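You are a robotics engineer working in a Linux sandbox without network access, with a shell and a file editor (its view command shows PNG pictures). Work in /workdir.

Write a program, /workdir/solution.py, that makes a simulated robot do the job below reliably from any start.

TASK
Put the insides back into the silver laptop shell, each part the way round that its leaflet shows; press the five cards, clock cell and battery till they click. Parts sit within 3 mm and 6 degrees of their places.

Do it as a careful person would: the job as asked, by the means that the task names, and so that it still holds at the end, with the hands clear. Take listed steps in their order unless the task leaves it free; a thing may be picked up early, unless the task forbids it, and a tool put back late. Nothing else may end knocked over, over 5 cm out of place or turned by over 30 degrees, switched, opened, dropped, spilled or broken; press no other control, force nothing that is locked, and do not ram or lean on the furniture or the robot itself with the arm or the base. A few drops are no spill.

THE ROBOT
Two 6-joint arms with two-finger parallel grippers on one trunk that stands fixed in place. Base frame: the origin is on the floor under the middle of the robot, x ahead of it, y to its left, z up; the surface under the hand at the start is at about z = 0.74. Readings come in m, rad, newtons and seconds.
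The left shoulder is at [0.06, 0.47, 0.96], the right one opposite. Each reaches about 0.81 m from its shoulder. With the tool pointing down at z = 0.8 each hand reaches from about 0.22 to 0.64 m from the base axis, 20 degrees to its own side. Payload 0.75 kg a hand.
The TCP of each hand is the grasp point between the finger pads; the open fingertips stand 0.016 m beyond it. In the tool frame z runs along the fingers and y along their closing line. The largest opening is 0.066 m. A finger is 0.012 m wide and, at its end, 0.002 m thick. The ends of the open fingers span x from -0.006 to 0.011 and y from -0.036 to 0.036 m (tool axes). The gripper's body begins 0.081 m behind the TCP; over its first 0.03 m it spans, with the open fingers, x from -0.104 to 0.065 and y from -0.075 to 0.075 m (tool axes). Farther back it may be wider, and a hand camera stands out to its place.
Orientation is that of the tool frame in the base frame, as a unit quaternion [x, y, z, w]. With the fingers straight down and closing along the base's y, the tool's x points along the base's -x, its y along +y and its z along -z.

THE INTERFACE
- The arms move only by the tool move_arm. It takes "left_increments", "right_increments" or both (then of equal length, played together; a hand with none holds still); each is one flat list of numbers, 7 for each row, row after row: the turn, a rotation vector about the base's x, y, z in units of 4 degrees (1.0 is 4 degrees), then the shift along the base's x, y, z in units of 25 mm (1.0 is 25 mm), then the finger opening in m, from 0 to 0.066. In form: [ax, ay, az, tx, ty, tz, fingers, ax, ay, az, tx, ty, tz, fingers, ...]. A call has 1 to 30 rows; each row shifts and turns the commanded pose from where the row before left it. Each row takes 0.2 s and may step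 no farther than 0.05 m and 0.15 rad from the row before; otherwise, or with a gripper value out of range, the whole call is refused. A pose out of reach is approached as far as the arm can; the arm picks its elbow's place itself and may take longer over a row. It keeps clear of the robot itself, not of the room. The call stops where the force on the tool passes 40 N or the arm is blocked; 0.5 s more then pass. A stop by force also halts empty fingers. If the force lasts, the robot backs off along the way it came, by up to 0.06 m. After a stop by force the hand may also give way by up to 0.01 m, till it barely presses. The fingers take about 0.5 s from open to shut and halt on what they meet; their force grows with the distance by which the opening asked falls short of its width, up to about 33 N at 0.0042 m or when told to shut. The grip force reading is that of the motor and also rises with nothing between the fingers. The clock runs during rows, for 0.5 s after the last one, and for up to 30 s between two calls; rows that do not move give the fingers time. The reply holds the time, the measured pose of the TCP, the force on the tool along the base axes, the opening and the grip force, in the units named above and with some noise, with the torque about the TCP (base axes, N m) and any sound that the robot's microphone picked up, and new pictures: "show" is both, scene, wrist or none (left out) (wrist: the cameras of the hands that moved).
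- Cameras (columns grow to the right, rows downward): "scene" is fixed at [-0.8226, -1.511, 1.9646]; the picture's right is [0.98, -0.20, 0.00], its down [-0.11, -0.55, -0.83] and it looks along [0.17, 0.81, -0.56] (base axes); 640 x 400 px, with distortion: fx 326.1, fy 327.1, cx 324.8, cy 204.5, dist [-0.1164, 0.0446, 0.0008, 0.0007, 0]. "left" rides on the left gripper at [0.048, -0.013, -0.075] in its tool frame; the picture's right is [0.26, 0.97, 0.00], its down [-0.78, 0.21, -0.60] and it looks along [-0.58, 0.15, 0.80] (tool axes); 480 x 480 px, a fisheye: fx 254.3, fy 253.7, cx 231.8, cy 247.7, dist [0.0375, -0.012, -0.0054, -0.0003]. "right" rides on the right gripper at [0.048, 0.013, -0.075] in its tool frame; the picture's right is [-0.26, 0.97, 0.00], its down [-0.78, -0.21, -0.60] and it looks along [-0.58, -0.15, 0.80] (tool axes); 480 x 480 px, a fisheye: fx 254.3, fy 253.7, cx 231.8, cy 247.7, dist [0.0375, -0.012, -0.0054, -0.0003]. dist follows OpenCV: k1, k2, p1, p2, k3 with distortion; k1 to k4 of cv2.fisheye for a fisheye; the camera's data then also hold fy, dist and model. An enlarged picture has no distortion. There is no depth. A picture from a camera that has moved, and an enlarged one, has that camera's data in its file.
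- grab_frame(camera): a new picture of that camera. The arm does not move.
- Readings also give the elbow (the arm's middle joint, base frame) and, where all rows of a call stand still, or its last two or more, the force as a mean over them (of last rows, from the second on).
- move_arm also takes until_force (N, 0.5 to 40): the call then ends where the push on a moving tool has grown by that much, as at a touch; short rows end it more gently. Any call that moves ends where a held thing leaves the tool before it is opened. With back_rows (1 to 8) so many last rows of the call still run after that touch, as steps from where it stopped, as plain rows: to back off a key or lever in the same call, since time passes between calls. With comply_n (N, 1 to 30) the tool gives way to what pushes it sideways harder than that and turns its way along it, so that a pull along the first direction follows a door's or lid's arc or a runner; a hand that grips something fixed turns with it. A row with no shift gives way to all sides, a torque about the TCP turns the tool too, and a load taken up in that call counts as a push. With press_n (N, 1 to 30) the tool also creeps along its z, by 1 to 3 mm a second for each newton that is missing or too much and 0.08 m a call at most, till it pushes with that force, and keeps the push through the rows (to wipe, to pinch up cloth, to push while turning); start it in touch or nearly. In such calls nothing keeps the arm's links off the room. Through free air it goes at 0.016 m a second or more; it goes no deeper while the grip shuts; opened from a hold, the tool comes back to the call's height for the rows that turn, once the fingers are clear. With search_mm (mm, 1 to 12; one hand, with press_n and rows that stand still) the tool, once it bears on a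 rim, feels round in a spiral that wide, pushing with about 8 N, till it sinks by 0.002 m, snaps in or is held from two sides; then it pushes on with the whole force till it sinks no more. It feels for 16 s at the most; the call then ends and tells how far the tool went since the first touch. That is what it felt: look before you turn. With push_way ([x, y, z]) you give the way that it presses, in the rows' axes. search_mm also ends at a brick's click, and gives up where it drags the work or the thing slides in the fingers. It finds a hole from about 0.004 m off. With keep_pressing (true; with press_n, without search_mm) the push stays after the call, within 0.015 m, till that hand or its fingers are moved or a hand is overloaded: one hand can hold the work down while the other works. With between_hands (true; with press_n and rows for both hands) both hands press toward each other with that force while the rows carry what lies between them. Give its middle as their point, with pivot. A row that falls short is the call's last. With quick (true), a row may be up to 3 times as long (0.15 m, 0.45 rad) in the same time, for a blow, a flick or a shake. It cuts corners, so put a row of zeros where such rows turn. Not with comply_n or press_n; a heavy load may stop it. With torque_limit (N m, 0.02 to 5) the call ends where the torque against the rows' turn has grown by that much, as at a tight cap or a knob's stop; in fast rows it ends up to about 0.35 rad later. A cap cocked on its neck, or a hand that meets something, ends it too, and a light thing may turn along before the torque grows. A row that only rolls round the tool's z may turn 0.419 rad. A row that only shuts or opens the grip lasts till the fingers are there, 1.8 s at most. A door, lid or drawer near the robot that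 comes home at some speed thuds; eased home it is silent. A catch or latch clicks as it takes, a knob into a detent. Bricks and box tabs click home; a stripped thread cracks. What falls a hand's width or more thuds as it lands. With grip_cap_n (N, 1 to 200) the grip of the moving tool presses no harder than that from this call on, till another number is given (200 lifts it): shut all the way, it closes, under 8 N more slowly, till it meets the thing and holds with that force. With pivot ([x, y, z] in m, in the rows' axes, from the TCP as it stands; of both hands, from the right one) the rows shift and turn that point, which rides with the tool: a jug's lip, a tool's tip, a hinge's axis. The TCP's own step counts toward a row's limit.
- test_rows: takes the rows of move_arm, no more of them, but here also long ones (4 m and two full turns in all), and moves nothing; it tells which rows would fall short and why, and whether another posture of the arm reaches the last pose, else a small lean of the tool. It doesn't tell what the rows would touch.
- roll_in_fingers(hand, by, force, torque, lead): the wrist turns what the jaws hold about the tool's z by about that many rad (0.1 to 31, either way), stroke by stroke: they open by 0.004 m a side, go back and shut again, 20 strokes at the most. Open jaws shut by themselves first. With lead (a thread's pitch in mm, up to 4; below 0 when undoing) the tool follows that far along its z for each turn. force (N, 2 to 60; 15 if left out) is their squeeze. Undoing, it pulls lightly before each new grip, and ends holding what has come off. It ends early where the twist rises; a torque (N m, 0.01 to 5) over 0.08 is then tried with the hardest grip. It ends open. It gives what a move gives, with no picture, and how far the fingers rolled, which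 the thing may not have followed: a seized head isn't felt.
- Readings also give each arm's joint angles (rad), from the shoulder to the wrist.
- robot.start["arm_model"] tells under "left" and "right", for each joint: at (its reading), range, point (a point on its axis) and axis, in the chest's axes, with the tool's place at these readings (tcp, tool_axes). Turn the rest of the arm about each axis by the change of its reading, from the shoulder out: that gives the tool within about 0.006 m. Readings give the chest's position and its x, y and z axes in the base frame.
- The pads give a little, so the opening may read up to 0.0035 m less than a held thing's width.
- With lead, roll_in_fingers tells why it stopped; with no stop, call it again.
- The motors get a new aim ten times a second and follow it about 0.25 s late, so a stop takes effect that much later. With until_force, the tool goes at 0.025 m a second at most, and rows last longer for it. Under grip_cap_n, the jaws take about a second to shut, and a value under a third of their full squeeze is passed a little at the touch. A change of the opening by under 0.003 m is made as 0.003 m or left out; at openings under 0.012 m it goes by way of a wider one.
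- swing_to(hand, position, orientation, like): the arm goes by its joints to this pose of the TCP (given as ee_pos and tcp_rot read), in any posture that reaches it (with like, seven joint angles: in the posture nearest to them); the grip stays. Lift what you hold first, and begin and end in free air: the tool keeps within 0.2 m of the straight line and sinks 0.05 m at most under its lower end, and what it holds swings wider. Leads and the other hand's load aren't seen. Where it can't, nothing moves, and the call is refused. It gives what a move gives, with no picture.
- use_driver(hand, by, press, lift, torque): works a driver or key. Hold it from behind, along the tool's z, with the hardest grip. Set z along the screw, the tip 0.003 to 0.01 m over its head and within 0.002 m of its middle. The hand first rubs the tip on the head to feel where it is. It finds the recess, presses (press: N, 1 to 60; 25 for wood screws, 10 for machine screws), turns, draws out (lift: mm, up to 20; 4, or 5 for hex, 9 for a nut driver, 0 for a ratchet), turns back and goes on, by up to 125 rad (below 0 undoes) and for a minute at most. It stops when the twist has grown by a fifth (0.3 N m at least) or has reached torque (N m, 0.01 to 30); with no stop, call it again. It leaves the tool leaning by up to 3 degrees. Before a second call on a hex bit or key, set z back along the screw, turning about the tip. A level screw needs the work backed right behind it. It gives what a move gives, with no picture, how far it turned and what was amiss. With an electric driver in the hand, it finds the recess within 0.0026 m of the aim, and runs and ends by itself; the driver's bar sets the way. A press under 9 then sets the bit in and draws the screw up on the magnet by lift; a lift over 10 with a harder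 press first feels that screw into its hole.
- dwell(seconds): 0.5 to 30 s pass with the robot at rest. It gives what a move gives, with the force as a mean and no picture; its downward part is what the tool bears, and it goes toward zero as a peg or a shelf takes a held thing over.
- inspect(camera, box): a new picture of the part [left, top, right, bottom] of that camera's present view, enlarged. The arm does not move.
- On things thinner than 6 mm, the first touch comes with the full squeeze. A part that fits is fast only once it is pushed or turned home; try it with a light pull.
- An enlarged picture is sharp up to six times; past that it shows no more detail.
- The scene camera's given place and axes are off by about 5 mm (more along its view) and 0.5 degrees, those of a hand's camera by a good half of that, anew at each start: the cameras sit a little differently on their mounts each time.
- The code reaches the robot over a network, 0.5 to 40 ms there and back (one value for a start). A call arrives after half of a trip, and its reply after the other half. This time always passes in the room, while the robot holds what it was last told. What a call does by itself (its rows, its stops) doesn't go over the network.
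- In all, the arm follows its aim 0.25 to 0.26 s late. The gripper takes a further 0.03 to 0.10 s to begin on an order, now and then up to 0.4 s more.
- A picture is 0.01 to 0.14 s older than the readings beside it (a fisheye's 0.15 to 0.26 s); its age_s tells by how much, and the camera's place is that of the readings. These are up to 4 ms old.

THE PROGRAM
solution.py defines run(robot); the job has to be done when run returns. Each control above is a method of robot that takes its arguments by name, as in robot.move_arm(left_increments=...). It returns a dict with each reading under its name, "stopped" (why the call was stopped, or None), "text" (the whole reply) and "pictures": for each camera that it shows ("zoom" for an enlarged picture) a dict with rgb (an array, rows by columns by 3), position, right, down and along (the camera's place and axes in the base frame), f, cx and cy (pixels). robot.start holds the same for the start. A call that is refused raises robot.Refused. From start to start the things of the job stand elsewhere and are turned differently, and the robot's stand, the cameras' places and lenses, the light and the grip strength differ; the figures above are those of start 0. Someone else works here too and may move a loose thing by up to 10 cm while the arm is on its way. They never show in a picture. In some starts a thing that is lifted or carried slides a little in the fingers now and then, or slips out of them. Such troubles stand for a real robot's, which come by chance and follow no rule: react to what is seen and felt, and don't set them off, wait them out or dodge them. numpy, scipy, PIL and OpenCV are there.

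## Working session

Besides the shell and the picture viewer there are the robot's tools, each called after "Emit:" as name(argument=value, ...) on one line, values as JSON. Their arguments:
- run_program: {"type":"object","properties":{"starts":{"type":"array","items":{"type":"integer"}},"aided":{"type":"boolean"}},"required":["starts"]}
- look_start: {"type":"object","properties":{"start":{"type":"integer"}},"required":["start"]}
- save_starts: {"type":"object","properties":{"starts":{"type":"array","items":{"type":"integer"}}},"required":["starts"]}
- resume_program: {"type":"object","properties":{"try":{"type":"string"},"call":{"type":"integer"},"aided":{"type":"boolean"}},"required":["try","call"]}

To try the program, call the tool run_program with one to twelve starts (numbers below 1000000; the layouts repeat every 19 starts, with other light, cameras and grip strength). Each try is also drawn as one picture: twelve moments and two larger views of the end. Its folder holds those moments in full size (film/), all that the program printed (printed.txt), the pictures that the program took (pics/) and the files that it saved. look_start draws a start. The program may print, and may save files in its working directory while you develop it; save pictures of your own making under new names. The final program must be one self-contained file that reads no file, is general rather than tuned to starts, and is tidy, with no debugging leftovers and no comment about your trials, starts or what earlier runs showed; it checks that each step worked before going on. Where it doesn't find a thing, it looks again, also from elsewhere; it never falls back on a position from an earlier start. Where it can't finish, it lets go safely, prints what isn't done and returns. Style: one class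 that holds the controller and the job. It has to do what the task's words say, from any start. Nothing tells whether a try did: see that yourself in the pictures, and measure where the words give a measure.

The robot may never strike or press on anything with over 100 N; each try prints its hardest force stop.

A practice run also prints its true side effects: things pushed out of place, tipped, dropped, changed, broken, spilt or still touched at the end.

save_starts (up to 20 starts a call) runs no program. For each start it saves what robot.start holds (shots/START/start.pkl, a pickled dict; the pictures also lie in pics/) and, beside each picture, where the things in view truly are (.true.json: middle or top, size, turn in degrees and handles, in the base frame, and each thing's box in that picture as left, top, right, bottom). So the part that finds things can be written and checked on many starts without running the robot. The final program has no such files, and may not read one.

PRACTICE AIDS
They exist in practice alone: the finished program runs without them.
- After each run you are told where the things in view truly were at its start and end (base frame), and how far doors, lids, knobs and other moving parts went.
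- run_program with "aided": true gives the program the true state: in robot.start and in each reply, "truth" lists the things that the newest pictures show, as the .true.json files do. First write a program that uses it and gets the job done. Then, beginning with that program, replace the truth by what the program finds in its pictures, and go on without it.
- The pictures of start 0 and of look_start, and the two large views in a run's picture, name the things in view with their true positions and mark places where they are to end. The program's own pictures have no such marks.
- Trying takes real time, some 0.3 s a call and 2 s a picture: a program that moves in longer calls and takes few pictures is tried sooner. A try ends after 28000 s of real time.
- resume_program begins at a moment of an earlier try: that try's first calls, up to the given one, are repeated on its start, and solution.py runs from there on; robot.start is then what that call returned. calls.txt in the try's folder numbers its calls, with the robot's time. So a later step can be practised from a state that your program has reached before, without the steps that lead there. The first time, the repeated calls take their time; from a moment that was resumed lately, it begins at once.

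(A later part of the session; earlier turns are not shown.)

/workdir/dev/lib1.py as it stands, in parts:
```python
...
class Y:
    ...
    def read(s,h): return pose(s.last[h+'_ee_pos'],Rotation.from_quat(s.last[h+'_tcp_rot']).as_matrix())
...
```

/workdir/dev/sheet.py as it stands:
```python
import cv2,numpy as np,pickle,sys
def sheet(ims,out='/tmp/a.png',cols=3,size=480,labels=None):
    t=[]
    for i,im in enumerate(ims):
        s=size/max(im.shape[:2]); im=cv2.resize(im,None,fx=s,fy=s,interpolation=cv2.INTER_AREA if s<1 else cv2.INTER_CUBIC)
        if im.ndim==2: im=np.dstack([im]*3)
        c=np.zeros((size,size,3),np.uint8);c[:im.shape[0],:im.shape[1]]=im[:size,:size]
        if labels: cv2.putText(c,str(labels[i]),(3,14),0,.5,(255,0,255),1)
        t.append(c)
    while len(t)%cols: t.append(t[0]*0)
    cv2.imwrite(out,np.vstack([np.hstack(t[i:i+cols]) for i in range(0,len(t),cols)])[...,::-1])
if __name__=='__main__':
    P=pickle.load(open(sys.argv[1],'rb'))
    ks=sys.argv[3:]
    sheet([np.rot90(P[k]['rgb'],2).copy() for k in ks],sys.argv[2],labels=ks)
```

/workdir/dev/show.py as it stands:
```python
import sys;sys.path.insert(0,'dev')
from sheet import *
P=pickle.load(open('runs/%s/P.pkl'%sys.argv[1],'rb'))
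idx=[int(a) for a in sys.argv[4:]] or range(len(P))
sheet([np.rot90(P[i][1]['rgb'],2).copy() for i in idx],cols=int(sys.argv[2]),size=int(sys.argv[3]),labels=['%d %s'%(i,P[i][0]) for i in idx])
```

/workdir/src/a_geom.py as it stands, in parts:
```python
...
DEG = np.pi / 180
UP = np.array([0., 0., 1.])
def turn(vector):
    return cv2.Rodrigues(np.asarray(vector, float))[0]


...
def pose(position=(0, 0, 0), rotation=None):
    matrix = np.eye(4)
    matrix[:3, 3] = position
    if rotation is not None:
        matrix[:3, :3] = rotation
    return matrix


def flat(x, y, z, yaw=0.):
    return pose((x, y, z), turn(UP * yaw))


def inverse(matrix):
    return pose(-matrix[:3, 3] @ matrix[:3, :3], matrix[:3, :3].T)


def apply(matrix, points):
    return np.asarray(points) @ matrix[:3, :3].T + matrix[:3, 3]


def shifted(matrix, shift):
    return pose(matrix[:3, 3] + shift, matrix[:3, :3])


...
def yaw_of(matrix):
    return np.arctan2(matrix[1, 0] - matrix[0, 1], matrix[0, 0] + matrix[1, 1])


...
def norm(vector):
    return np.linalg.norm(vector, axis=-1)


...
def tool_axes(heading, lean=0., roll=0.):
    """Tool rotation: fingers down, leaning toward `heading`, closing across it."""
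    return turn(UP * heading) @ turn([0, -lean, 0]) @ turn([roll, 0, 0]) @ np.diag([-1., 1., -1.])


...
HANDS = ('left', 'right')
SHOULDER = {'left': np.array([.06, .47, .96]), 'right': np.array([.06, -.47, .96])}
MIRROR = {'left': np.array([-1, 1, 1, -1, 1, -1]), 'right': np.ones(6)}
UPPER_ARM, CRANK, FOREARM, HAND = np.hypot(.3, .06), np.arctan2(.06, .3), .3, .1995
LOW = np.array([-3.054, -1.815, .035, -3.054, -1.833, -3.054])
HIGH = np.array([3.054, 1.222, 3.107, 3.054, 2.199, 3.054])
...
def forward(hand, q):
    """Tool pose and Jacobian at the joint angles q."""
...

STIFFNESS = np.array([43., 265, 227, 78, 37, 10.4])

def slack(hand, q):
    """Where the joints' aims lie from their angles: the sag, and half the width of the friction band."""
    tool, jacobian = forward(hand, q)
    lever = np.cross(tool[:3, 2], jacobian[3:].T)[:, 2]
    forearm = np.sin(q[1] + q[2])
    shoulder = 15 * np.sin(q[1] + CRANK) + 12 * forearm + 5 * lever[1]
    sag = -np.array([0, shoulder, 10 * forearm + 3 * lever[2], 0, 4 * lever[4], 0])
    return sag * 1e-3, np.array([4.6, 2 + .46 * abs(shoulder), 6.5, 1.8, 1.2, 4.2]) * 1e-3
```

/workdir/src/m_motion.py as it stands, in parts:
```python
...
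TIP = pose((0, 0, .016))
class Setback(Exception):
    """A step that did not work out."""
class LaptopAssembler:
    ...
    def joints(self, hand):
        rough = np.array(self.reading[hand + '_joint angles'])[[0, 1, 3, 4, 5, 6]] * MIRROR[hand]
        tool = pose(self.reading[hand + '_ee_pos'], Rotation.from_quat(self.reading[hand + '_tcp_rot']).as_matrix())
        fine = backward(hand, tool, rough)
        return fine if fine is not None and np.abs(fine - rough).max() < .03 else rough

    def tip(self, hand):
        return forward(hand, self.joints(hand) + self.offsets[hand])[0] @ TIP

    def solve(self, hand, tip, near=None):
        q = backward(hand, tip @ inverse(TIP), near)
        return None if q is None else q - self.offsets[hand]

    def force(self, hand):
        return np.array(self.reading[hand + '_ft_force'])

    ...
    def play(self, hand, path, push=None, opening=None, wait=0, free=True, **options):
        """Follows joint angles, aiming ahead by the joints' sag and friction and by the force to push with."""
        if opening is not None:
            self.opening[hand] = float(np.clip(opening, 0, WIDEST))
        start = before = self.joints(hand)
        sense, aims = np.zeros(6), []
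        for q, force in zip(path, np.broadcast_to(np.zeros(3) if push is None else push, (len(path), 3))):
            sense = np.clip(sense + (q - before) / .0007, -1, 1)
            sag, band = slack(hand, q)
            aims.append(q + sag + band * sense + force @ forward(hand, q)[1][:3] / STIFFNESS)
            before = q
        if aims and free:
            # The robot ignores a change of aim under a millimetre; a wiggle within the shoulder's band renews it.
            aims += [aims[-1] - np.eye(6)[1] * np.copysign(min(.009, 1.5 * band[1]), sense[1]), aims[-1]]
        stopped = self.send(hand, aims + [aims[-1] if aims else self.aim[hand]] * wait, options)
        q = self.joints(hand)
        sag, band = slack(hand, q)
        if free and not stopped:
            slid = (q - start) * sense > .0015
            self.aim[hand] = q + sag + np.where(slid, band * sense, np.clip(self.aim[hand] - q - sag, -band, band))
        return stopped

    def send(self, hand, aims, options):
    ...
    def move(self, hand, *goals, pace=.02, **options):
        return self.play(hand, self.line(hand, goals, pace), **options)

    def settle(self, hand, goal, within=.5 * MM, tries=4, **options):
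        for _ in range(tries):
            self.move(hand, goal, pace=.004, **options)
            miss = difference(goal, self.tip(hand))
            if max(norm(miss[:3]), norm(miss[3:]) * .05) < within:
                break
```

```bash
cd /workdir; cat > dev/t9.py <<'E'
import pickle
np.set_printoptions(precision=1,suppress=True,linewidth=200)
def run(robot):
    a=LaptopAssembler(robot)
    for h,sg in zip(HANDS,(1,-1)):
      for r,lean in((.35,0),(.62,.4)):
        az=-.6*sg;T=pose(SHOULDER[h]*[1,1,0]+[r*np.cos(az),r*np.sin(az),.83],tool_axes(az,lean))
        a.move(h,T,pace=.04);q0=a.joints(h);A=a.aim[h].copy();print(h,r,q0,slack(h,q0)[1]*1e3)
        for j in (0,1,2):
            o=[]
            def go(x):
                t=A+np.eye(6)[j]*x*1e-3;a.send(h,[a.aim[h]*.5+t*.5,t,t+np.eye(6)[5]*.03,t],{});return (a.joints(h)-q0)[j]*1e3
            go(40);go(-40);z=go(-40)
            seq=[-36,-32,-28,-24,-20,-16,-12,-8,-4,0,4,8]
            o=[go(x) for x in seq];w=[]
            for t in (.5,1,3,10): a.reading=robot.dwell(seconds=t);w.append((a.joints(h)-q0)[j]*1e3)
            p=[go(8-4*k) for k in range(1,10)]
            print(j,np.diff([z]+o),'wait',np.diff([o[-1]]+w),'back',np.diff([w[-1]]+p));go(0)
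      a.move(h,pose([.3,.35*sg,.95],tool_axes(0)),pace=.04)
E
cat src/a_geom.py src/m_motion.py dev/t9.py > solution.py
```

```text
(no output)
```

Emit:
run_program(starts=[3], aided=true)

```text
start 3: the program ran to its end; ended at 611 s after 354 calls; force stops 0; side effects: none; picture: runs/024_start3/film.png
truly, at the start (base frame, m): silver laptop shell middle [0.363, 0.001, 0.749], turned -93.0 degrees; blue main board middle [0.299, 0.289, 0.748], turned -90.0 degrees; black blower middle [0.259, 0.488, 0.745], turned -36.0 degrees; disk caddy middle [0.384, 0.432, 0.745], turned -99.0 degrees; slim disc drive middle [0.294, -0.334, 0.747], turned -104.0 degrees; card reader middle [0.273, -0.478, 0.744], turned 129.0 degrees; small port board middle [0.638, -0.456, 0.744], turned 59.0 degrees; yellow charging jack middle [0.307, -0.228, 0.747], turned -102.0 degrees; small speaker middle [0.654, 0.263, 0.746], turned 102.0 degrees; left lid hinge middle [0.563, 0.481, 0.766], turned 0.0 degrees; small speaker middle [0.535, -0.172, 0.746], turned -170.0 degrees; right lid hinge middle [0.688, 0.348, 0.766], turned -163.0 degrees; copper heat pipe middle [0.489, 0.28, 0.746], turned -97.0 degrees; dual core chip middle [0.531, -0.464, 0.755], turned -2.0 degrees; long battery block middle [0.558, 0.025, 0.749], turned -79.0 degrees; memory card middle [0.538, -0.268, 0.754], turned -92.0 degrees
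truly, at the end (base frame, m): silver laptop shell middle [0.363, 0.001, 0.749], turned -93.0 degrees; blue main board middle [0.299, 0.289, 0.748], turned -90.0 degrees; black blower middle [0.259, 0.488, 0.745], turned -36.0 degrees; disk caddy middle [0.384, 0.432, 0.745], turned -99.0 degrees; slim disc drive middle [0.294, -0.334, 0.747], turned -104.0 degrees; card reader middle [0.273, -0.478, 0.744], turned 129.0 degrees; small port board middle [0.638, -0.456, 0.744], turned 59.0 degrees; yellow charging jack middle [0.307, -0.228, 0.747], turned -102.0 degrees; small speaker middle [0.654, 0.263, 0.746], turned 102.0 degrees; left lid hinge middle [0.563, 0.481, 0.766], turned 0.0 degrees; small speaker middle [0.535, -0.172, 0.746], turned -170.0 degrees; right lid hinge middle [0.688, 0.348, 0.766], turned -163.0 degrees; copper heat pipe middle [0.489, 0.28, 0.746], turned -97.0 degrees; dual core chip middle [0.531, -0.464, 0.755], turned -2.0 degrees; long battery block middle [0.558, 0.025, 0.749], turned -79.0 degrees; memory card middle [0.538, -0.268, 0.754], turned -92.0 degrees
left 0.35 [-0.6  0.2  2.1  0.   0.9 -0. ] [4.6 8.9 6.5 1.8 1.2 4.2]
0 [ 0.2  1.7  1.8  9.5 -0.7  6.8  3.6  2.5  4.4  6.3  4.4  2.8] wait [0.2 0.  0.5 1.9] back [-0.7  0.6 -8.9 -4.9 -1.1 -5.7 -1.9 -3.  -3.7]
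1 [-0.3 -0.5  0.6  0.3  3.3  4.5  3.5  0.3  4.5  2.3  8.2  4.1] wait [0.  0.  0.4 0.5] back [ 1.5 -0.4 -0.4 -1.5 -4.3 -3.9 -3.9 -4.3 -4.6]
2 [-0.7  0.4  2.7  0.2  5.6  4.2  2.7  6.5  6.9  2.3  3.5  1.9] wait [ 0.3 -1.4  0.7  1.4] back [-0.9  1.3 -3.8 -6.  -1.4 -5.7 -6.6 -0.4 -5.9]
left 0.62 [-0.6  0.8  1.1  0.   0.8 -0. ] [ 4.6 13.8  6.5  1.8  1.2  4.2]
0 [-0.   2.7  4.4  3.   4.5  2.   5.   4.3  3.7  4.   4.3  4.3] wait [-0.1  0.3  0.4  2.2] back [-0.8 -2.3 -1.5 -4.  -4.7 -6.4 -0.6 -7.5 -1.5]
1 [-1.1 -0.6  1.2 -0.7 -0.4  0.2  1.   2.7  5.1  2.8  7.8  1.3] wait [-0.2  0.4  0.2  1.7] back [ 0.1 -0.4  0.3 -0.7  0.4 -0.7 -3.4 -1.9 -6.3]
2 [-1.9  7.2 -0.9  1.   4.1  3.6 11.3  1.4  2.3  2.   5.4  9.6] wait [ 0.2  0.7 -2.  -4.5] back [-2.5 -1.8  3.6 -8.8 -6.5 -6.5 -1.4 -1.2 -4.3]
right 0.35 [ 0.6  0.2  2.1 -0.   0.9 -0. ] [4.6 9.  6.5 1.8 1.2 4.2]
0 [-1.4 -0.7  4.9  4.   1.2 10.4 -0.3  5.3  3.5  3.9  7.7  0.2] wait [0.  0.5 0.3 0.7] back [ 0.1 -0.3 -4.2 -3.9 -4.  -2.1 -5.5 -4.2 -4.3]
1 [-0.5 -0.4 -0.9  1.3  4.1  3.5  2.6  6.2  1.3  7.3  3.9  4.9] wait [ 0.  -0.1  0.1  1.1] back [ 0.  -1.6  1.4 -1.5 -3.3 -2.4 -6.4 -1.7 -4.6]
2 [ 0.1  1.1  6.7  1.4  2.7 -0.2  6.9  5.8  3.5  3.5  3.   3.1] wait [ 0.4 -0.6  1.7  0.9] back [ 0.5 -2.8 -0.5 -6.  -4.6 -4.5 -1.9 -4.5 -5.3]
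right 0.62 [ 0.6  0.8  1.1 -0.   0.8 -0. ] [ 4.6 13.8  6.5  1.8  1.2  4.2]
0 [0.4 2.1 5.9 2.5 2.7 3.8 4.2 4.5 2.7 4.9 5.1 4.4] wait [ 0.8  0.2 -0.5  1.7] back [ 0.3 -0.7 -5.3 -4.  -3.  -3.1 -5.8 -2.1 -4.4]
1 [-0.6 -0.4  0.1 -0.8  1.7 -0.4  3.8  3.8  2.2  4.2 -1.3  7.1] wait [ 0.2  1.4 -0.9  2. ] back [ 0.4 -1.2  0.8 -1.4  0.6 -2.3 -0.9 -4.5 -0.2]
2 [-1.9  3.7  4.2  2.3  7.6  2.5  0.2  5.5  4.2  3.   1.3  6.2] wait [ 0.7  0.8 -1.7  4.9] back [  0.2 -12.3  -4.7   2.   -0.7  -4.   -9.1  -1.1  -0.1]
```

```bash
cd /workdir; python3 - <<'E'
s=open('src/m_motion.py').read()
i=s.index("        if aims and free:");j=s.index("        stopped = self.send(")
s=s[:i]+s[j:]
s=s.replace("""            self.aim[hand] = q + sag + np.where(slid, band * sense, np.clip(self.aim[hand] - q - sag, -band, band))
""","""            lead = self.aim[hand] - q - sag
            self.aim[hand] = self.aim[hand] + .7 * (np.where(slid, band * sense, np.clip(lead, -band, band)) - lead)
""")
open('src/m_motion.py','w').write(s)
s=open('src/a_geom.py').read()
s=s.replace("[4.6, 2 + .46 * abs(shoulder), 6.5, 1.8, 1.2, 4.2]","[3.8, 1.5 + .44 * abs(shoulder), 5, 1.5, 1, 4]")
open('src/a_geom.py','w').write(s)
E
cat dev/t6.py; cut -c1-150 runs/020_start3/printed.txt | head -50; awk '{printf "%s:%s ",$1,substr($4,1,1)}' runs/020_start3/calls.txt
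```

```text
def run(robot):
    y=Y(robot);h='left'
    b=truth(robot,'main board');sh=truth(robot,'shell');S=flat(*sh['centre'][:2],.74,sh['yaw']*DEG)
    P=np.array([*b['centre'][:2],.746]);R=tool_axes((b['yaw']+90)*DEG)
    y.go(h,P+[0,0,.1],R,it=1,gap=.045,step=.04);y.go(h,P+[0,0,.02],R);y.go(h,P,R,step=.005)
    y.rel(h,[0,0,0],gap=0,extra=4);y.rel(h,[0,0,.06],step=.01)
    P=apply(S,[-.023,-.025,.012])+[0,-.003,0];R=tool_axes((sh['yaw']+90)*DEG)
    y.go(h,P+[0,0,.04],R,it=2);y.go(h,P+[0,0,.012],R,it=3,step=.004)
    y.rel(h,[0,0,-.025],until_force=5,step=.003)
    y.rel(h,[0,0,0],gap=.045,extra=3);y.rel(h,[0,0,.07]);now(y,h,'main')
    c=truth(robot,'caddy');C=flat(*c['centre'][:2],.74,c['yaw']*DEG)
    for P in([.384,.432,.7495],[.37,.3,.74]):
        P=np.array(P);R=tool_axes(0)
        y.go(h,P+[0,0,.05],R,it=1,gap=0,step=.04);y.go(h,P+[0,0,.01],R)
        y.rel(h,[0,.01,0],step=.003);y.say(h,'free+',pic=False);y.rel(h,[0,-.02,0],step=.003);y.say(h,'free-',pic=False);y.rel(h,[0,.01,0],step=.003)
        y.rel(h,[0,0,-.025],until_force=3,step=.003);y.rel(h,[0,0,-.004],step=.003);y.say(h,'press',pic=False)
        for d in(.02,.008,.008,-.056,-.008,-.008):
            y.rel(h,[0,d,0],step=.003);y.say(h,'slide',pic=False)
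        y.rel(h,[0,.036,0],step=.004);y.rel(h,[0,0,.06])
    C=now(y,h,'caddy')
    push(y,h,C,.035,0,C[1,3]-.222,-93-yaw_of(C)/DEG,gap=.06);C=now(y,h,'caddy')
    standup(y,h,C,0,.07,.0095,'caddy',.06)
    y.save()
STOP stopped in row 6 (left hand): the force on the tool changed by as much as was asked; the commanded pose now lies on the row's line, as far along 
    main [0.339, 0.026, 0.756] -93.0 0
free+ tip [385.54 442.22 758.  ] F [1.2, -1.2, 2.2] gap 0.0 26.0 
free- tip [382.24 426.05 755.64] F [-5.1, 0.9, 2.7] gap 0.0 26.3 
STOP stopped in row 6 (left hand): the force on the tool changed by as much as was asked; the commanded pose now lies on the row's line, as far along 
press tip [384.46 431.59 748.54] F [-1.7, -1.2, 7.2] gap 0.0 25.6 
slide tip [385.88 445.51 748.71] F [2.6, -4.2, 5.1] gap 0.0 25.6 
slide tip [386.23 451.49 748.81] F [0.9, -5.6, 9.1] gap 0.0 25.6 
slide tip [386.83 459.41 748.8 ] F [2.5, -6.4, 7.9] gap 0.0 26.6 
slide tip [384.6  424.65 748.74] F [-3.0, 4.9, 7.8] gap 0.0 25.6 
slide tip [384.66 417.12 748.83] F [-4.1, 6.4, 9.5] gap 0.0 25.6 
slide tip [384.67 414.01 748.52] F [-5.9, 10.1, 13.6] gap 0.0 26.2 
free+ tip [366.73 305.83 747.4 ] F [3.3, -3.1, -0.9] gap 0.0 26.3 
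free- tip [364.31 290.2  747.2 ] F [-4.8, 4.5, 3.3] gap 0.0 25.6 
STOP stopped in row 4 (left hand): the force on the tool changed by as much as was asked; the commanded pose now lies on the row's line, as far along 
press tip [368.09 295.18 743.35] F [0.8, 0.4, 2.6] gap 0.0 25.8 
slide tip [365.15 311.03 739.23] F [4.1, -5.4, -2.9] gap 0.0 26.0 
slide tip [364.91 319.32 739.25] F [4.9, -4.9, -3.6] gap 0.0 25.4 
slide tip [364.03 327.19 739.08] F [5.4, -4.9, -4.4] gap 0.0 26.2 
slide tip [366.07 279.03 742.59] F [-5.1, 4.8, 3.3] gap 0.0 25.9 
slide tip [366.16 272.14 741.61] F [-4.4, 3.7, 3.0] gap 0.0 24.8 
slide tip [366.6  263.49 742.28] F [-4.4, 4.9, 2.7] gap 0.0 25.7 
    caddy [0.385, 0.425, 0.745] -100.0 0
want [362.03 223.43] -93.0 tip err [ 0.17 -0.41 -0.56]
    caddy [0.36, 0.229, 0.745] -93.0 0
contact u -22.3 z 4.4 [-5.4, 4.9, 1.9]
low u -22.3 z 4.2 [0.4, 0.9, -4.5]
low u -22.5 z 9.1 [1.2, 0.2, -6.4]
low u -22.7 z 14.9 [0.3, 0.4, -4.8]
    caddy [0.359, 0.222, 0.745] -93.0 0
arc 22 piv 45.9 u -20.1 z 26.3 [0.0, 0.9, -6.3]
    caddy [0.359, 0.222, 0.745] -93.0 0
arc 34 piv 44.9 u -13.0 z 39.0 [-0.6, 0.9, -5.6]
    caddy [0.359, 0.222, 0.745] -93.0 0
arc 45 piv 45.3 u -4.8 z 48.6 [-0.2, 1.1, -4.9]
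    caddy [0.359, 0.222, 0.745] -93.0 0
arc 57 piv 45.8 u 7.6 z 58.7 [-0.7, 0.6, -5.3]
    caddy [0.359, 0.222, 0.745] -93.0 0
arc 70 piv 46.0 u 20.8 z 65.8 [-0.3, 0.8, -4.2]
    caddy [0.359, 0.222, 0.745] -93.0 0
arc 82 piv 46.0 u 37.7 z 75.5 [-5.1, 4.3, -0.7]
    caddy [0.359, 0.222, 0.745] -93.0 0
arc 90 piv 46.0 u 50.1 z 76.5 [-5.4, 5.2, 1.9]
    caddy [0.359, 0.222, 0.745] -93.0 0
off u 49.7 z 97.2 [0.9, 0.3, -6.1]
    caddy [0.359, 0.222, 0.745] -93.0 0
1:m 2:m 3:m 4:m 5:m 6:m 7:m 8:m 9:m 10:m 11:m 12:m 13:m 14:m 15:m 16:g 17:m 18:m 19:m 20:m 21:m 22:m 23:m 24:m 25:m 26:m 27:m 28:m 29:m 30:m 31:m 32:m 33:m 34:m 35:m 36:m 37:m 38:m 39:m 40:m 41:m 42:m 43:m 44:m 45:m 46:m 47:m 48:m 49:g 50:m 51:m 52:m 53:m 54:m 55:m 56:m 57:m 58:m 59:m 60:m 61:m 62:g 63:m 64:m 65:m 66:m 67:m 68:m 69:m 70:m 71:m 72:m 73:g 74:m 75:g 76:m 77:g 78:m 79:g 80:m 81:g 82:m 83:g 84:m 85:g 86:m 87:g 88:m 89:g 
```

```bash
cd /workdir; cat > dev/lib2.py <<'E'
import pickle
np.set_printoptions(precision=1,suppress=True,linewidth=200)
PICS=[]
def start3(robot):
    a=LaptopAssembler(robot)
    a.offsets={'left':np.radians([-0.46,0.37,-0.52,1.56,2.6,0.59])*MIRROR['left'],'right':np.radians([0.72,-0.28,-0.23,-2.5,0.48,2.15])}
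    a.opening={h:robot.start[h+'_finger_gap'] for h in HANDS}
    return a
def see(a,h,n,tag=''):
    r=a.robot.grab_frame(camera=h);PICS.append((tag,r['pictures'][h]));pickle.dump(PICS,open('P.pkl','wb'));t=[t for t in r['truth'] if n in t['name']]
    if not t: t=[t for t in a.robot.grab_frame(camera='scene')['truth'] if n in t['name']]
    t=t[0];print(tag,'tip',a.tip(h)[:3,3]*1e3,'F',a.force(h),n,t['centre'],t['yaw'],t['tilt']);return flat(*t['centre'][:2],.74,t['yaw']*DEG)
def stand(a,h,n,F,L,t,gap,pre=4,hc=.004):
    u=F[:3,0];R=tool_axes(yaw_of(F),12*DEG);corner=R@[-.006,0,0]
    def at(p): return pose(p-corner,R)
    P=apply(F,[-L/2-.008,0,hc])
    a.move(h,at(P+UP*.06),opening=gap,pace=.04);a.settle(h,at(P+UP*.015),.0015);a.settle(h,at(P),.0008)
    G=at(P+u*.018)
    for k in range(5):
        b=a.tip(h)[:3,3];a.move(h,G,pace=.003,push=u*pre,free=False);d=(a.tip(h)[:3,3]-b)@u
        G=shifted(G,u*((a.tip(h)[:3,3]-G[:3,3])@u+.002));print('adv',d*1e3)
        if d<.0012: break
    P=a.tip(h)[:3,3]+corner;hc=P[2]-.74;see(a,h,n,'contact')
    for a0,a1 in((0,8),(8,20),(20,45),(45,70),(70,90)):
        A=np.radians(np.linspace(a0,a1,(a1-a0)//2+1)[1:])
        path=[a.solve(h,at(P+u*(L-L*np.cos(f)-(t-hc)*np.sin(f))+UP*(L*np.sin(f)+hc*np.cos(f)-hc))) for f in A]
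        push=[pre*(u*np.cos(f)-UP*np.sin(f))+.6*(u*np.sin(f)+UP*np.cos(f)) for f in A]
        a.play(h,path,push=np.array(push),free=False);see(a,h,n,'arc%d'%a1)
    a.move(h,shifted(a.tip(h),UP*.03),pace=.004);return see(a,h,n,'off')
E
cat > dev/t10.py <<'E'
def run(robot):
    a=start3(robot);h='left';a.move(h,shifted(a.tip(h),[0,.02,.02]))
    C=see(a,h,'caddy');stand(a,h,'caddy',C,.07,.0095,.05)
E
cat src/a_geom.py src/m_motion.py dev/lib2.py dev/t10.py > solution.py
```

```text
(no output)
```

Emit:
resume_program(try="runs/020_start3", call=62, aided=true)

```text
start 3: the program ran to its end; ended at 120 s after 24 calls; force stops 0; side effects: none; picture: runs/025_start3/film.png
truly, at the start (base frame, m): silver laptop shell middle [0.363, 0.001, 0.749], turned -93.0 degrees; blue main board middle [0.299, 0.289, 0.748], turned -90.0 degrees; black blower middle [0.259, 0.488, 0.745], turned -36.0 degrees; disk caddy middle [0.384, 0.432, 0.745], turned -99.0 degrees; slim disc drive middle [0.294, -0.334, 0.747], turned -104.0 degrees; card reader middle [0.273, -0.478, 0.744], turned 129.0 degrees; small port board middle [0.638, -0.456, 0.744], turned 59.0 degrees; yellow charging jack middle [0.307, -0.228, 0.747], turned -102.0 degrees; small speaker middle [0.654, 0.263, 0.746], turned 102.0 degrees; left lid hinge middle [0.563, 0.481, 0.766], turned 0.0 degrees; small speaker middle [0.535, -0.172, 0.746], turned -170.0 degrees; right lid hinge middle [0.688, 0.348, 0.766], turned -163.0 degrees; copper heat pipe middle [0.489, 0.28, 0.746], turned -97.0 degrees; dual core chip middle [0.531, -0.464, 0.755], turned -2.0 degrees; long battery block middle [0.558, 0.025, 0.749], turned -79.0 degrees; memory card middle [0.538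, -0.268, 0.754], turned -92.0 degrees
truly, at the end (base frame, m): silver laptop shell middle [0.362, -0.01, 0.749], turned -93.0 degrees; blue main board middle [0.338, 0.015, 0.756], turned -93.0 degrees; black blower middle [0.259, 0.488, 0.745], turned -36.0 degrees; disk caddy middle [0.358, 0.211, 0.745], turned -93.0 degrees; slim disc drive middle [0.294, -0.334, 0.747], turned -104.0 degrees; card reader middle [0.273, -0.478, 0.744], turned 129.0 degrees; small port board middle [0.638, -0.456, 0.744], turned 59.0 degrees; yellow charging jack middle [0.307, -0.228, 0.747], turned -102.0 degrees; small speaker middle [0.654, 0.263, 0.746], turned 102.0 degrees; small speaker middle [0.535, -0.172, 0.746], turned -170.0 degrees; right lid hinge middle [0.688, 0.348, 0.766], turned -163.0 degrees; copper heat pipe middle [0.489, 0.28, 0.746], turned -97.0 degrees; dual core chip middle [0.531, -0.464, 0.755], turned -2.0 degrees; long battery block middle [0.558, 0.025, 0.749], turned -79.0 degrees; memory card middle [0.538, -0.268, 0.754], turned -92.0 degrees; memory card middle [0.536, -0.333, 0.754], turned 88.0 degrees
 tip [361.9 301.7 833.9] F [ 5.9 -4.  -3.2] caddy [0.36, 0.229, 0.745] -93.0 0
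adv 21.44605408159551
adv 1.8093226368769746
adv 2.4061774192891217
adv 2.839715301058251
adv 3.4474040846859095
contact tip [358.2 246.  742.5] F [-4.5  8.3  2.8] caddy [0.358, 0.212, 0.745] -93.0 0
arc8 tip [352.4 237.8 751. ] F [ 3.2 -0.8 -5.9] caddy [0.358, 0.211, 0.745] -93.0 0
arc20 tip [353.  235.8 764.1] F [ 0.1  0.7 -5.7] caddy [0.358, 0.211, 0.745] -93.0 0
arc45 tip [352.3 223.  787.9] F [ 1.   0.4 -4.4] caddy [0.358, 0.211, 0.745] -93.0 0
arc70 tip [351.  202.9 802.5] F [-4.4  4.9  1.8] caddy [0.358, 0.211, 0.745] -93.0 0
arc90 tip [352.  185.  804.3] F [-4.7  5.2  1.5] caddy [0.358, 0.211, 0.745] -93.0 0
off tip [351.9 185.1 833.9] F [ 2.7 -2.1 -3.4] caddy [0.358, 0.211, 0.745] -93.0 0
```

```bash
cd /workdir; python3 dev/show.py 025_start3 2 700 1 2
```

```text
(no output)
```

View /tmp/a.png

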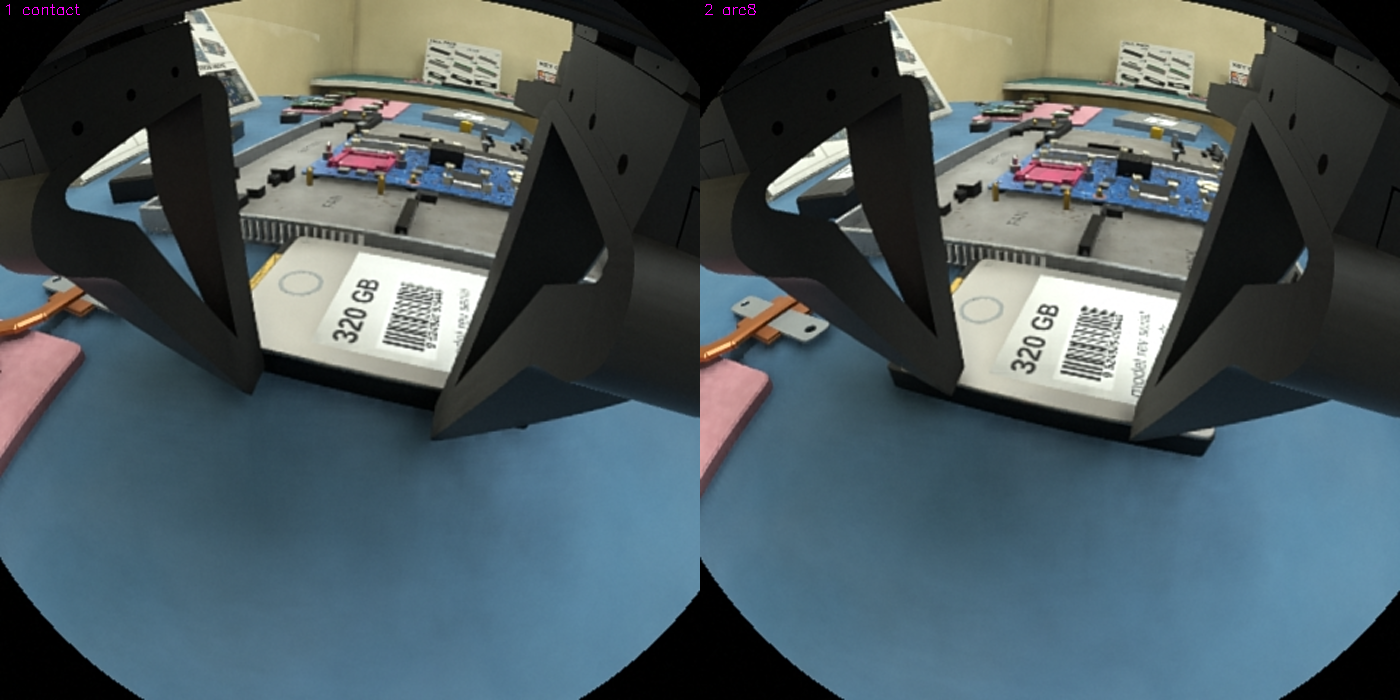

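```bash
cd /workdir; cat >> dev/lib2.py <<'E'
def stand2(a,h,n,F,L,t,pre=3,hc=.002,roll=12,follow=0,side=1):
    u=F[:3,0];v=F[:3,1]
    def at(p,f=0):
        R=turn(v*(follow*min(f,50*DEG)-roll*DEG))@tool_axes(yaw_of(F)+side*np.pi/2);return pose(p+R[:,1]*np.sign(R[:,1]@u)*.033,R)
    def cp(): T=a.tip(h);return T[:3,3]-T[:3,1]*np.sign(T[:3,1]@u)*.033
    P=apply(F,[-L/2-.008,0,hc])
    a.move(h,at(P+UP*.06),opening=.066,pace=.04);a.settle(h,at(P+UP*.015),.0015);a.settle(h,at(P),.0008)
    for k in range(8):
        b=cp();G=P+u*((b-P)@u+.003);a.move(h,at(G),pace=.003,push=u*pre*.5,free=False);d=(cp()-b)@u;print('adv %.1f'%(d*1e3),end=' ')
        if d<.0012: break
    P=cp();hc=P[2]-.74;see(a,h,n,'contact');print(P*1e3)
    for a0,a1 in((0,4),(4,10),(10,20),(20,45),(45,70),(70,90)):
        A=np.radians(np.linspace(a0,a1,(a1-a0)//2+1)[1:])
        path=[a.solve(h,at(P+u*(L-L*np.cos(f)-(t-hc)*np.sin(f))+UP*(L*np.sin(f)+hc*np.cos(f)-hc),f)) for f in A]
        push=[pre*(u*np.cos(f)-UP*np.sin(f))+.6*(u*np.sin(f)+UP*np.cos(f)) for f in A]
        a.play(h,path,push=np.array(push),free=False);see(a,h,n,'arc%d'%a1)
    a.move(h,shifted(a.tip(h),UP*.03),pace=.004);return see(a,h,n,'off')
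E
cat > dev/t10.py <<'E'
def run(robot):
    a=start3(robot);h='left';a.move(h,shifted(a.tip(h),[0,.02,.02]))
    C=see(a,h,'caddy');stand2(a,h,'caddy',C,.07,.0095)
    a.move(h,pose([.33,.33,.83],tool_axes(0)),pace=.04)
    for g in(.066,.045,.025,.008,0):
        a.play(h,[],opening=g,wait=5);PICS.append((a.reading[h+'_finger_gap'],robot.grab_frame(camera=h)['pictures'][h]))
    pickle.dump(PICS,open('P.pkl','wb'))
E
cat src/a_geom.py src/m_motion.py dev/lib2.py dev/t10.py > solution.py
```

```text
(no output)
```

Emit:
resume_program(try="runs/020_start3", call=62, aided=true)

```text
start 3: the program ran to its end; ended at 132 s after 37 calls; force stops 0; side effects: none; picture: runs/026_start3/film.png
truly, at the start (base frame, m): silver laptop shell middle [0.363, 0.001, 0.749], turned -93.0 degrees; blue main board middle [0.299, 0.289, 0.748], turned -90.0 degrees; black blower middle [0.259, 0.488, 0.745], turned -36.0 degrees; disk caddy middle [0.384, 0.432, 0.745], turned -99.0 degrees; slim disc drive middle [0.294, -0.334, 0.747], turned -104.0 degrees; card reader middle [0.273, -0.478, 0.744], turned 129.0 degrees; small port board middle [0.638, -0.456, 0.744], turned 59.0 degrees; yellow charging jack middle [0.307, -0.228, 0.747], turned -102.0 degrees; small speaker middle [0.654, 0.263, 0.746], turned 102.0 degrees; left lid hinge middle [0.563, 0.481, 0.766], turned 0.0 degrees; small speaker middle [0.535, -0.172, 0.746], turned -170.0 degrees; right lid hinge middle [0.688, 0.348, 0.766], turned -163.0 degrees; copper heat pipe middle [0.489, 0.28, 0.746], turned -97.0 degrees; dual core chip middle [0.531, -0.464, 0.755], turned -2.0 degrees; long battery block middle [0.558, 0.025, 0.749], turned -79.0 degrees; memory card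 middle [0.538, -0.268, 0.754], turned -92.0 degrees
truly, at the end (base frame, m): silver laptop shell middle [0.363, -0.001, 0.749], turned -93.0 degrees; blue main board middle [0.339, 0.023, 0.756], turned -93.0 degrees; black blower middle [0.259, 0.488, 0.745], turned -36.0 degrees; disk caddy middle [0.36, 0.223, 0.745], turned -93.0 degrees; slim disc drive middle [0.294, -0.334, 0.747], turned -104.0 degrees; card reader middle [0.273, -0.478, 0.744], turned 129.0 degrees; small port board middle [0.638, -0.456, 0.744], turned 59.0 degrees; yellow charging jack middle [0.307, -0.228, 0.747], turned -102.0 degrees; left lid hinge middle [0.563, 0.481, 0.766], turned 0.0 degrees; small speaker middle [0.535, -0.172, 0.746], turned -170.0 degrees; right lid hinge middle [0.688, 0.348, 0.766], turned -163.0 degrees; copper heat pipe middle [0.489, 0.28, 0.746], turned -97.0 degrees; dual core chip middle [0.531, -0.464, 0.755], turned -2.0 degrees; long battery block middle [0.558, 0.025, 0.749], turned -79.0 degrees; memory card middle [0.538, -0.268, 0.754], turned -92.0 degrees; memory card middle [0.536, -0.333, 0.754], turned 88.0 degrees
 tip [361.8 301.9 834. ] F [ 6.5 -4.5 -2.1] caddy [0.36, 0.229, 0.745] -93.0 0
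adv 6.6 adv 5.5 adv 5.8 adv 0.4 contact tip [359.7 220.8 749.9] F [-6.5  8.2  4.2] caddy [0.36, 0.222, 0.745] -93.0 0
[361.  253.1 743.3]
arc4 tip [359.3 219.9 753.2] F [ 5.7 -0.8 -6.4] caddy [0.359, 0.221, 0.746] -93.0 2
arc10 tip [359.3 219.2 760.7] F [ 4.1  1.8 -5.6] caddy [0.36, 0.22, 0.75] -93.0 8
arc20 tip [359.6 216.1 773.2] F [ 2.3  3.3 -5.5] caddy [0.36, 0.219, 0.756] -93.0 18
arc45 tip [355.6 198.2 797.5] F [ 0.3  2.7 -5.8] caddy [0.36, 0.223, 0.745] -93.0 0
arc70 tip [356.3 177.8 813. ] F [-5.   4.6  0.9] caddy [0.36, 0.223, 0.745] -93.0 0
arc90 tip [356.3 156.9 815.2] F [-5.   5.9  1.6] caddy [0.36, 0.223, 0.745] -93.0 0
off tip [356.2 155.9 844.3] F [-0.6 -0.5 -4.7] caddy [0.36, 0.223, 0.745] -93.0 0
```

```bash
cd /workdir; python3 - <<'E'
s=open('dev/lib2.py').read()
i=s.index('def stand2')
t=s[i:].replace("((0,4),(4,10),(10,20),(20,45),(45,70),(70,90))","((0,10),(10,20),(20,28),(28,36),(36,46),(46,58),(58,70),(70,80),(80,90))").replace("push=[pre*(","push=[pre/max(np.cos(f),.5)*(")
open('dev/lib2.py','w').write(s[:i]+t)
E
cp runs/026_start3/P.pkl dev/fingers.pkl
cat > dev/t10.py <<'E'
def run(robot):
    a=start3(robot);h='left';a.move(h,shifted(a.tip(h),[0,.02,.02]))
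    C=see(a,h,'caddy');stand2(a,h,'caddy',C,.07,.0095,follow=1)
E
cat src/a_geom.py src/m_motion.py dev/lib2.py dev/t10.py > solution.py
```

```text
(no output)
```

Emit:
resume_program(try="runs/020_start3", call=62, aided=true)

```text
start 3: the program ran to its end; ended at 124 s after 33 calls; force stops 0; side effects: none; picture: runs/027_start3/film.png
truly, at the start (base frame, m): silver laptop shell middle [0.363, 0.001, 0.749], turned -93.0 degrees; blue main board middle [0.299, 0.289, 0.748], turned -90.0 degrees; black blower middle [0.259, 0.488, 0.745], turned -36.0 degrees; disk caddy middle [0.384, 0.432, 0.745], turned -99.0 degrees; slim disc drive middle [0.294, -0.334, 0.747], turned -104.0 degrees; card reader middle [0.273, -0.478, 0.744], turned 129.0 degrees; small port board middle [0.638, -0.456, 0.744], turned 59.0 degrees; yellow charging jack middle [0.307, -0.228, 0.747], turned -102.0 degrees; small speaker middle [0.654, 0.263, 0.746], turned 102.0 degrees; left lid hinge middle [0.563, 0.481, 0.766], turned 0.0 degrees; small speaker middle [0.535, -0.172, 0.746], turned -170.0 degrees; right lid hinge middle [0.688, 0.348, 0.766], turned -163.0 degrees; copper heat pipe middle [0.489, 0.28, 0.746], turned -97.0 degrees; dual core chip middle [0.531, -0.464, 0.755], turned -2.0 degrees; long battery block middle [0.558, 0.025, 0.749], turned -79.0 degrees; memory card middle [0.538, -0.268, 0.754], turned -92.0 degrees
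truly, at the end (base frame, m): silver laptop shell middle [0.363, -0.001, 0.749], turned -93.0 degrees; blue main board middle [0.338, 0.023, 0.756], turned -93.0 degrees; black blower middle [0.259, 0.488, 0.745], turned -36.0 degrees; disk caddy middle [0.358, 0.189, 0.775], turned 87.0 degrees; slim disc drive middle [0.294, -0.334, 0.747], turned -104.0 degrees; card reader middle [0.273, -0.478, 0.744], turned 129.0 degrees; small port board middle [0.638, -0.456, 0.744], turned 59.0 degrees; yellow charging jack middle [0.307, -0.228, 0.747], turned -102.0 degrees; small speaker middle [0.654, 0.263, 0.746], turned 102.0 degrees; left lid hinge middle [0.563, 0.481, 0.766], turned 0.0 degrees; small speaker middle [0.535, -0.172, 0.746], turned -170.0 degrees; right lid hinge middle [0.688, 0.348, 0.766], turned -163.0 degrees; copper heat pipe middle [0.489, 0.28, 0.746], turned -97.0 degrees; dual core chip middle [0.531, -0.464, 0.755], turned -2.0 degrees; long battery block middle [0.558, 0.025, 0.749], turned -79.0 degrees; memory card middle [0.538, -0.268, 0.754], turned -92.0 degrees
 tip [361.8 301.8 833.9] F [ 6.5 -4.5 -2.1] caddy [0.36, 0.229, 0.745] -93.0 0
adv 5.6 adv 6.0 adv 6.1 adv 0.5 contact tip [359.1 221.3 749.4] F [-5.   7.7  4.7] caddy [0.359, 0.222, 0.745] -93.0 0
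[360.9 253.6 742.6]
arc10 tip [358.8 219.8 756.4] F [-5.4  9.2  1.3] caddy [0.36, 0.222, 0.751] -93.0 11
arc20 tip [358.7 217.1 762.6] F [-4.1  9.7  3. ] caddy [0.36, 0.22, 0.757] -93.0 21
arc28 tip [358.4 214.1 766.7] F [-3.7  9.9  4. ] caddy [0.36, 0.218, 0.761] -93.0 29
arc36 tip [357.6 211.5 770. ] F [-3.5  9.6  4.8] caddy [0.359, 0.216, 0.765] -93.0 36
arc46 tip [357.2 206.2 773.6] F [-4.1 10.7  5.8] caddy [0.359, 0.213, 0.769] -93.0 47
arc58 tip [356.7 197.  779.1] F [-4.8 13.1  7. ] caddy [0.359, 0.207, 0.772] -93.0 57
arc70 tip [355.9 184.1 785.1] F [-4.6 10.4  8.3] caddy [0.359, 0.201, 0.774] -93.0 70
arc80 tip [355.3 173.5 787.7] F [-5.7  9.   8.2] caddy [0.358, 0.195, 0.775] -93.0 79
arc90 tip [355.  162.5 788. ] F [-5.6  8.2  7.9] caddy [0.358, 0.19, 0.775] -93.0 88
off tip [354.7 162.7 817.8] F [ 2.8 -5.5 -5.5] caddy [0.358, 0.189, 0.775] 87.0 90
```

```bash
cd /workdir; python3 - <<'E'
s=open('src/m_motion.py').read()
s+='''
    def swing(self, hand, goal, **options):
        """Goes to a pose along a straight line, with the wrist turning the way that its joints allow."""
        start, first = self.tip(hand), self.joints(hand)
        last = self.solve(hand, goal)
        if last is None:
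            raise Setback('out of reach')
        count = int(max(norm(goal[:3, 3] - start[:3, 3]) / .035, np.abs(last - first).max() / .12)) + 1
        path = []
        for share in np.arange(1, count + 1) / count:
            q = first + share * (last - first)
            between = forward(hand, q + self.offsets[hand])[0] @ TIP
            straight = self.solve(hand, pose(start[:3, 3] + share * (goal[:3, 3] - start[:3, 3]), between[:3, :3]), q)
            path.append(straight if straight is not None and within_limits(straight) else q)
        return self.play(hand, path, **options)
'''
open('src/m_motion.py','w').write(s)
s=open('src/a_geom.py').read()
s=s.replace('''STIFFNESS =''','''def within_limits(q, margin=.02):
    return q is not None and np.all(q > LOW + margin) and np.all(q < HIGH - margin) and q[2] > CRANK + .25 and q[4] > .2


STIFFNESS =''')
open('src/a_geom.py','w').write(s)
E
cat >> dev/lib2.py <<'E'
def camE(robot,h):
    s=robot.start;p=s['pictures'][h]
    return inverse(pose(s[h+'_ee_pos'],Rotation.from_quat(s[h+'_tcp_rot']).as_matrix())@TIP)@pose(p['position'],np.array([p['right'],p['down'],p['along']]).T)
def fish(p,c):
    r=np.hypot(c[0],c[1]);th=np.arctan2(r,c[2]);k=p['dist'];td=th*(1+k[0]*th**2+k[1]*th**4+k[2]*th**6+k[3]*th**8)
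    return np.array([p['cx']+p['f']*td*c[0]/r,p['cy']+p['fy']*td*c[1]/r])
E
cat > dev/t11.py <<'E'
def run(robot):
    a=start3(robot);T={};D=[]
    def note(L):
        for t in L: T.setdefault((t['name'],round(t['centre'][1],2)),t)
    note(robot.start['truth'])
    for h,P in(('right',[.42,-.36,.86]),('right',[.45,-.47,.82]),('right',[.42,-.3,.82]),('left',[.5,.3,.9])):
        a.swing(h,pose(P,tool_axes(0)));note(robot.grab_frame(camera=h)['truth'])
    jobs=[]
    for t in T.values():
        F=flat(*t['centre'],t['yaw']*DEG);sz=max(t['size'])
        if 'shell' in t['name']: jobs+=[(t,apply(F,[x,y,-.003]),.13) for x in(-.14,-.045,.045,.14) for y in(-.08,0,.08)]
        elif 'main' in t['name']: jobs+=[(t,apply(F,[x,y,-.003]),.11) for x in(-.035,.035) for y in(-.055,0,.055)]
        else: jobs.append((t,F[:3,3],sz*1.35+.012))
    for h in HANDS:
        E=camE(robot,h);o=HANDS[h=='left'];a.swing(o,pose([.3,.45*(1 if o=='left' else -1),.93],tool_axes(0)))
        for t,P,size in sorted([j for j in jobs if (j[1][1]>0)==(h=='left')],key=lambda j:j[1][1]):
            az=np.arctan2(*(P-SHOULDER[h])[1::-1]);n=0
            for hd,ln in((0,-15),(0,0),(70,22),(-70,22),(0,30),(35,25),(-35,25),(0,15),(20,40),(-20,40),(0,45)):
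                R=tool_axes(az+hd*DEG,ln*DEG);d=R@[-np.sin(.2),0,np.cos(.2)];dist=max(.12,size*1.1)
                while 1:
                    G=pose(P-d*dist-R@E[:3,3],R);dist+=.005
                    if G[2,3]>(.81 if h=='left' and G[0,3]>.5 else .787): break
                if not within_limits(a.solve(h,G)) or G[0,3]<.22 or (G@[0,0,-.1,1])[0]<.2 or n>=4: continue
                if a.swing(h,G,wait=1): print('stop',t['name'])
                C=a.tip(h)@E;c=apply(inverse(C),P);uv=fish(robot.start['pictures'][h],c);w=max(80,size/norm(c)*254)/2;uv=np.clip(uv,w,480-w)
                p=robot.inspect(camera=h,box=[int(uv[0]-w),int(uv[1]-w),int(uv[0]+w),int(uv[1]+w)])['pictures']['zoom'];n+=1
                Tr=forward(h,a.joints(h))[0]@TIP;Cz=a.tip(h)@inverse(Tr)@pose(p['position'],np.array([p['right'],p['down'],p['along']]).T)
                D.append(dict(t=t,h=h,p=p,C=Cz,tip=a.tip(h),q=a.joints(h),P=P))
            if n<4: print(t['name'],n)
    pickle.dump(D,open('D.pkl','wb'))
    for t in T.values(): print(t['name'],t['size'],t['foot_top_z'],t['yaw'])
E
cat src/a_geom.py src/m_motion.py dev/lib2.py dev/t11.py > solution.py
```

```text
(no output)
```

Emit:
run_program(starts=[3], aided=true)

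```text
start 3: the program ran to its end; ended at 524 s after 279 calls; force stops 0; side effects: none; picture: runs/028_start3/film.png
truly, at the start (base frame, m): silver laptop shell middle [0.363, 0.001, 0.749], turned -93.0 degrees; blue main board middle [0.299, 0.289, 0.748], turned -90.0 degrees; black blower middle [0.259, 0.488, 0.745], turned -36.0 degrees; disk caddy middle [0.384, 0.432, 0.745], turned -99.0 degrees; slim disc drive middle [0.294, -0.334, 0.747], turned -104.0 degrees; card reader middle [0.273, -0.478, 0.744], turned 129.0 degrees; small port board middle [0.638, -0.456, 0.744], turned 59.0 degrees; yellow charging jack middle [0.307, -0.228, 0.747], turned -102.0 degrees; small speaker middle [0.654, 0.263, 0.746], turned 102.0 degrees; left lid hinge middle [0.563, 0.481, 0.766], turned 0.0 degrees; small speaker middle [0.535, -0.172, 0.746], turned -170.0 degrees; right lid hinge middle [0.688, 0.348, 0.766], turned -163.0 degrees; copper heat pipe middle [0.489, 0.28, 0.746], turned -97.0 degrees; dual core chip middle [0.531, -0.464, 0.755], turned -2.0 degrees; long battery block middle [0.558, 0.025, 0.749], turned -79.0 degrees; memory card middle [0.538, -0.268, 0.754], turned -92.0 degrees
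truly, at the end (base frame, m): silver laptop shell middle [0.363, 0.001, 0.749], turned -93.0 degrees; blue main board middle [0.299, 0.289, 0.748], turned -90.0 degrees; black blower middle [0.259, 0.488, 0.745], turned -36.0 degrees; disk caddy middle [0.384, 0.432, 0.745], turned -99.0 degrees; slim disc drive middle [0.294, -0.334, 0.747], turned -104.0 degrees; card reader middle [0.273, -0.478, 0.744], turned 129.0 degrees; small port board middle [0.638, -0.456, 0.744], turned 59.0 degrees; yellow charging jack middle [0.307, -0.228, 0.747], turned -102.0 degrees; small speaker middle [0.654, 0.263, 0.746], turned 102.0 degrees; left lid hinge middle [0.592, 0.389, 0.766], turned 24.0 degrees; small speaker middle [0.535, -0.172, 0.746], turned -170.0 degrees; right lid hinge middle [0.688, 0.348, 0.766], turned -163.0 degrees; copper heat pipe middle [0.489, 0.28, 0.746], turned -97.0 degrees; dual core chip middle [0.531, -0.464, 0.755], turned -2.0 degrees; long battery block middle [0.558, 0.025, 0.749], turned -79.0 degrees; memory card middle [0.538, -0.268, 0.754], turned -92.0 degrees
silver laptop shell [0.37, 0.245, 0.019] [0.74, 0.759] -93.0
blue main board [0.145, 0.183, 0.016] [0.74, 0.756] -90.0
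black blower [0.06, 0.06, 0.01] [0.74, 0.75] -36.0
disk caddy [0.07, 0.1, 0.01] [0.74, 0.749] -99.0
slim disc drive [0.129, 0.128, 0.014] [0.74, 0.753] -104.0
card reader [0.06, 0.042, 0.008] [0.74, 0.748] 129.0
small port board [0.026, 0.042, 0.008] [0.74, 0.748] 59.0
yellow charging jack [0.012, 0.016, 0.015] [0.74, 0.755] -102.0
small speaker [0.024, 0.038, 0.012] [0.74, 0.752] 102.0
left lid hinge [0.034, 0.038, 0.052] [0.74, 0.792] 0.0
small speaker [0.024, 0.038, 0.012] [0.74, 0.752] -170.0
right lid hinge [0.034, 0.038, 0.052] [0.74, 0.792] -163.0
copper heat pipe [0.136, 0.066, 0.016] [0.729, 0.763] -97.0
dual core chip [0.035, 0.035, 0.004] [0.753, 0.757] -2.0
long battery block [0.204, 0.044, 0.018] [0.74, 0.758] -79.0
memory card [0.03, 0.068, 0.003] [0.753, 0.756] -92.0
```

```bash
cd /workdir; python3 - <<'E'
s=open('dev/t11.py').read()
i=s.index("    note(robot.start");j=s.index("    jobs=[]")
s=s[:i]+"""    a.swing('right',pose([.48,-.36,.88],tool_axes(0)))
    for b in([60,60,240,300],[200,60,420,300],[160,100,320,260]): note(robot.inspect(camera='right',box=b)['truth'])
    T={k:t for k,t in T.items() if t['foot_top_z'][0]>.75 and 'chip' not in t['name']}
"""+s[j:]
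s=s.replace("t['foot_top_z'],t['yaw']","t['foot_top_z'],t['yaw'],t['centre']")
open('dev/t12.py','w').write(s)
E
cat src/a_geom.py src/m_motion.py dev/lib2.py dev/t12.py > solution.py
cat > dev/dshow.py <<'E'
import sys,pickle;sys.path.insert(0,'dev')
from sheet import *
D=sum([pickle.load(open('runs/%s/D.pkl'%r,'rb')) for r in('028_start3','029_start3')],[])
I=[i for i,d in enumerate(D) if any(n in d['t']['name'] for n in sys.argv[3:])]
sheet([np.rot90(D[i]['p']['rgb'],2).copy() for i in I],cols=int(sys.argv[1]),size=int(sys.argv[2]),labels=I)
E
```

```text
(no output)
```

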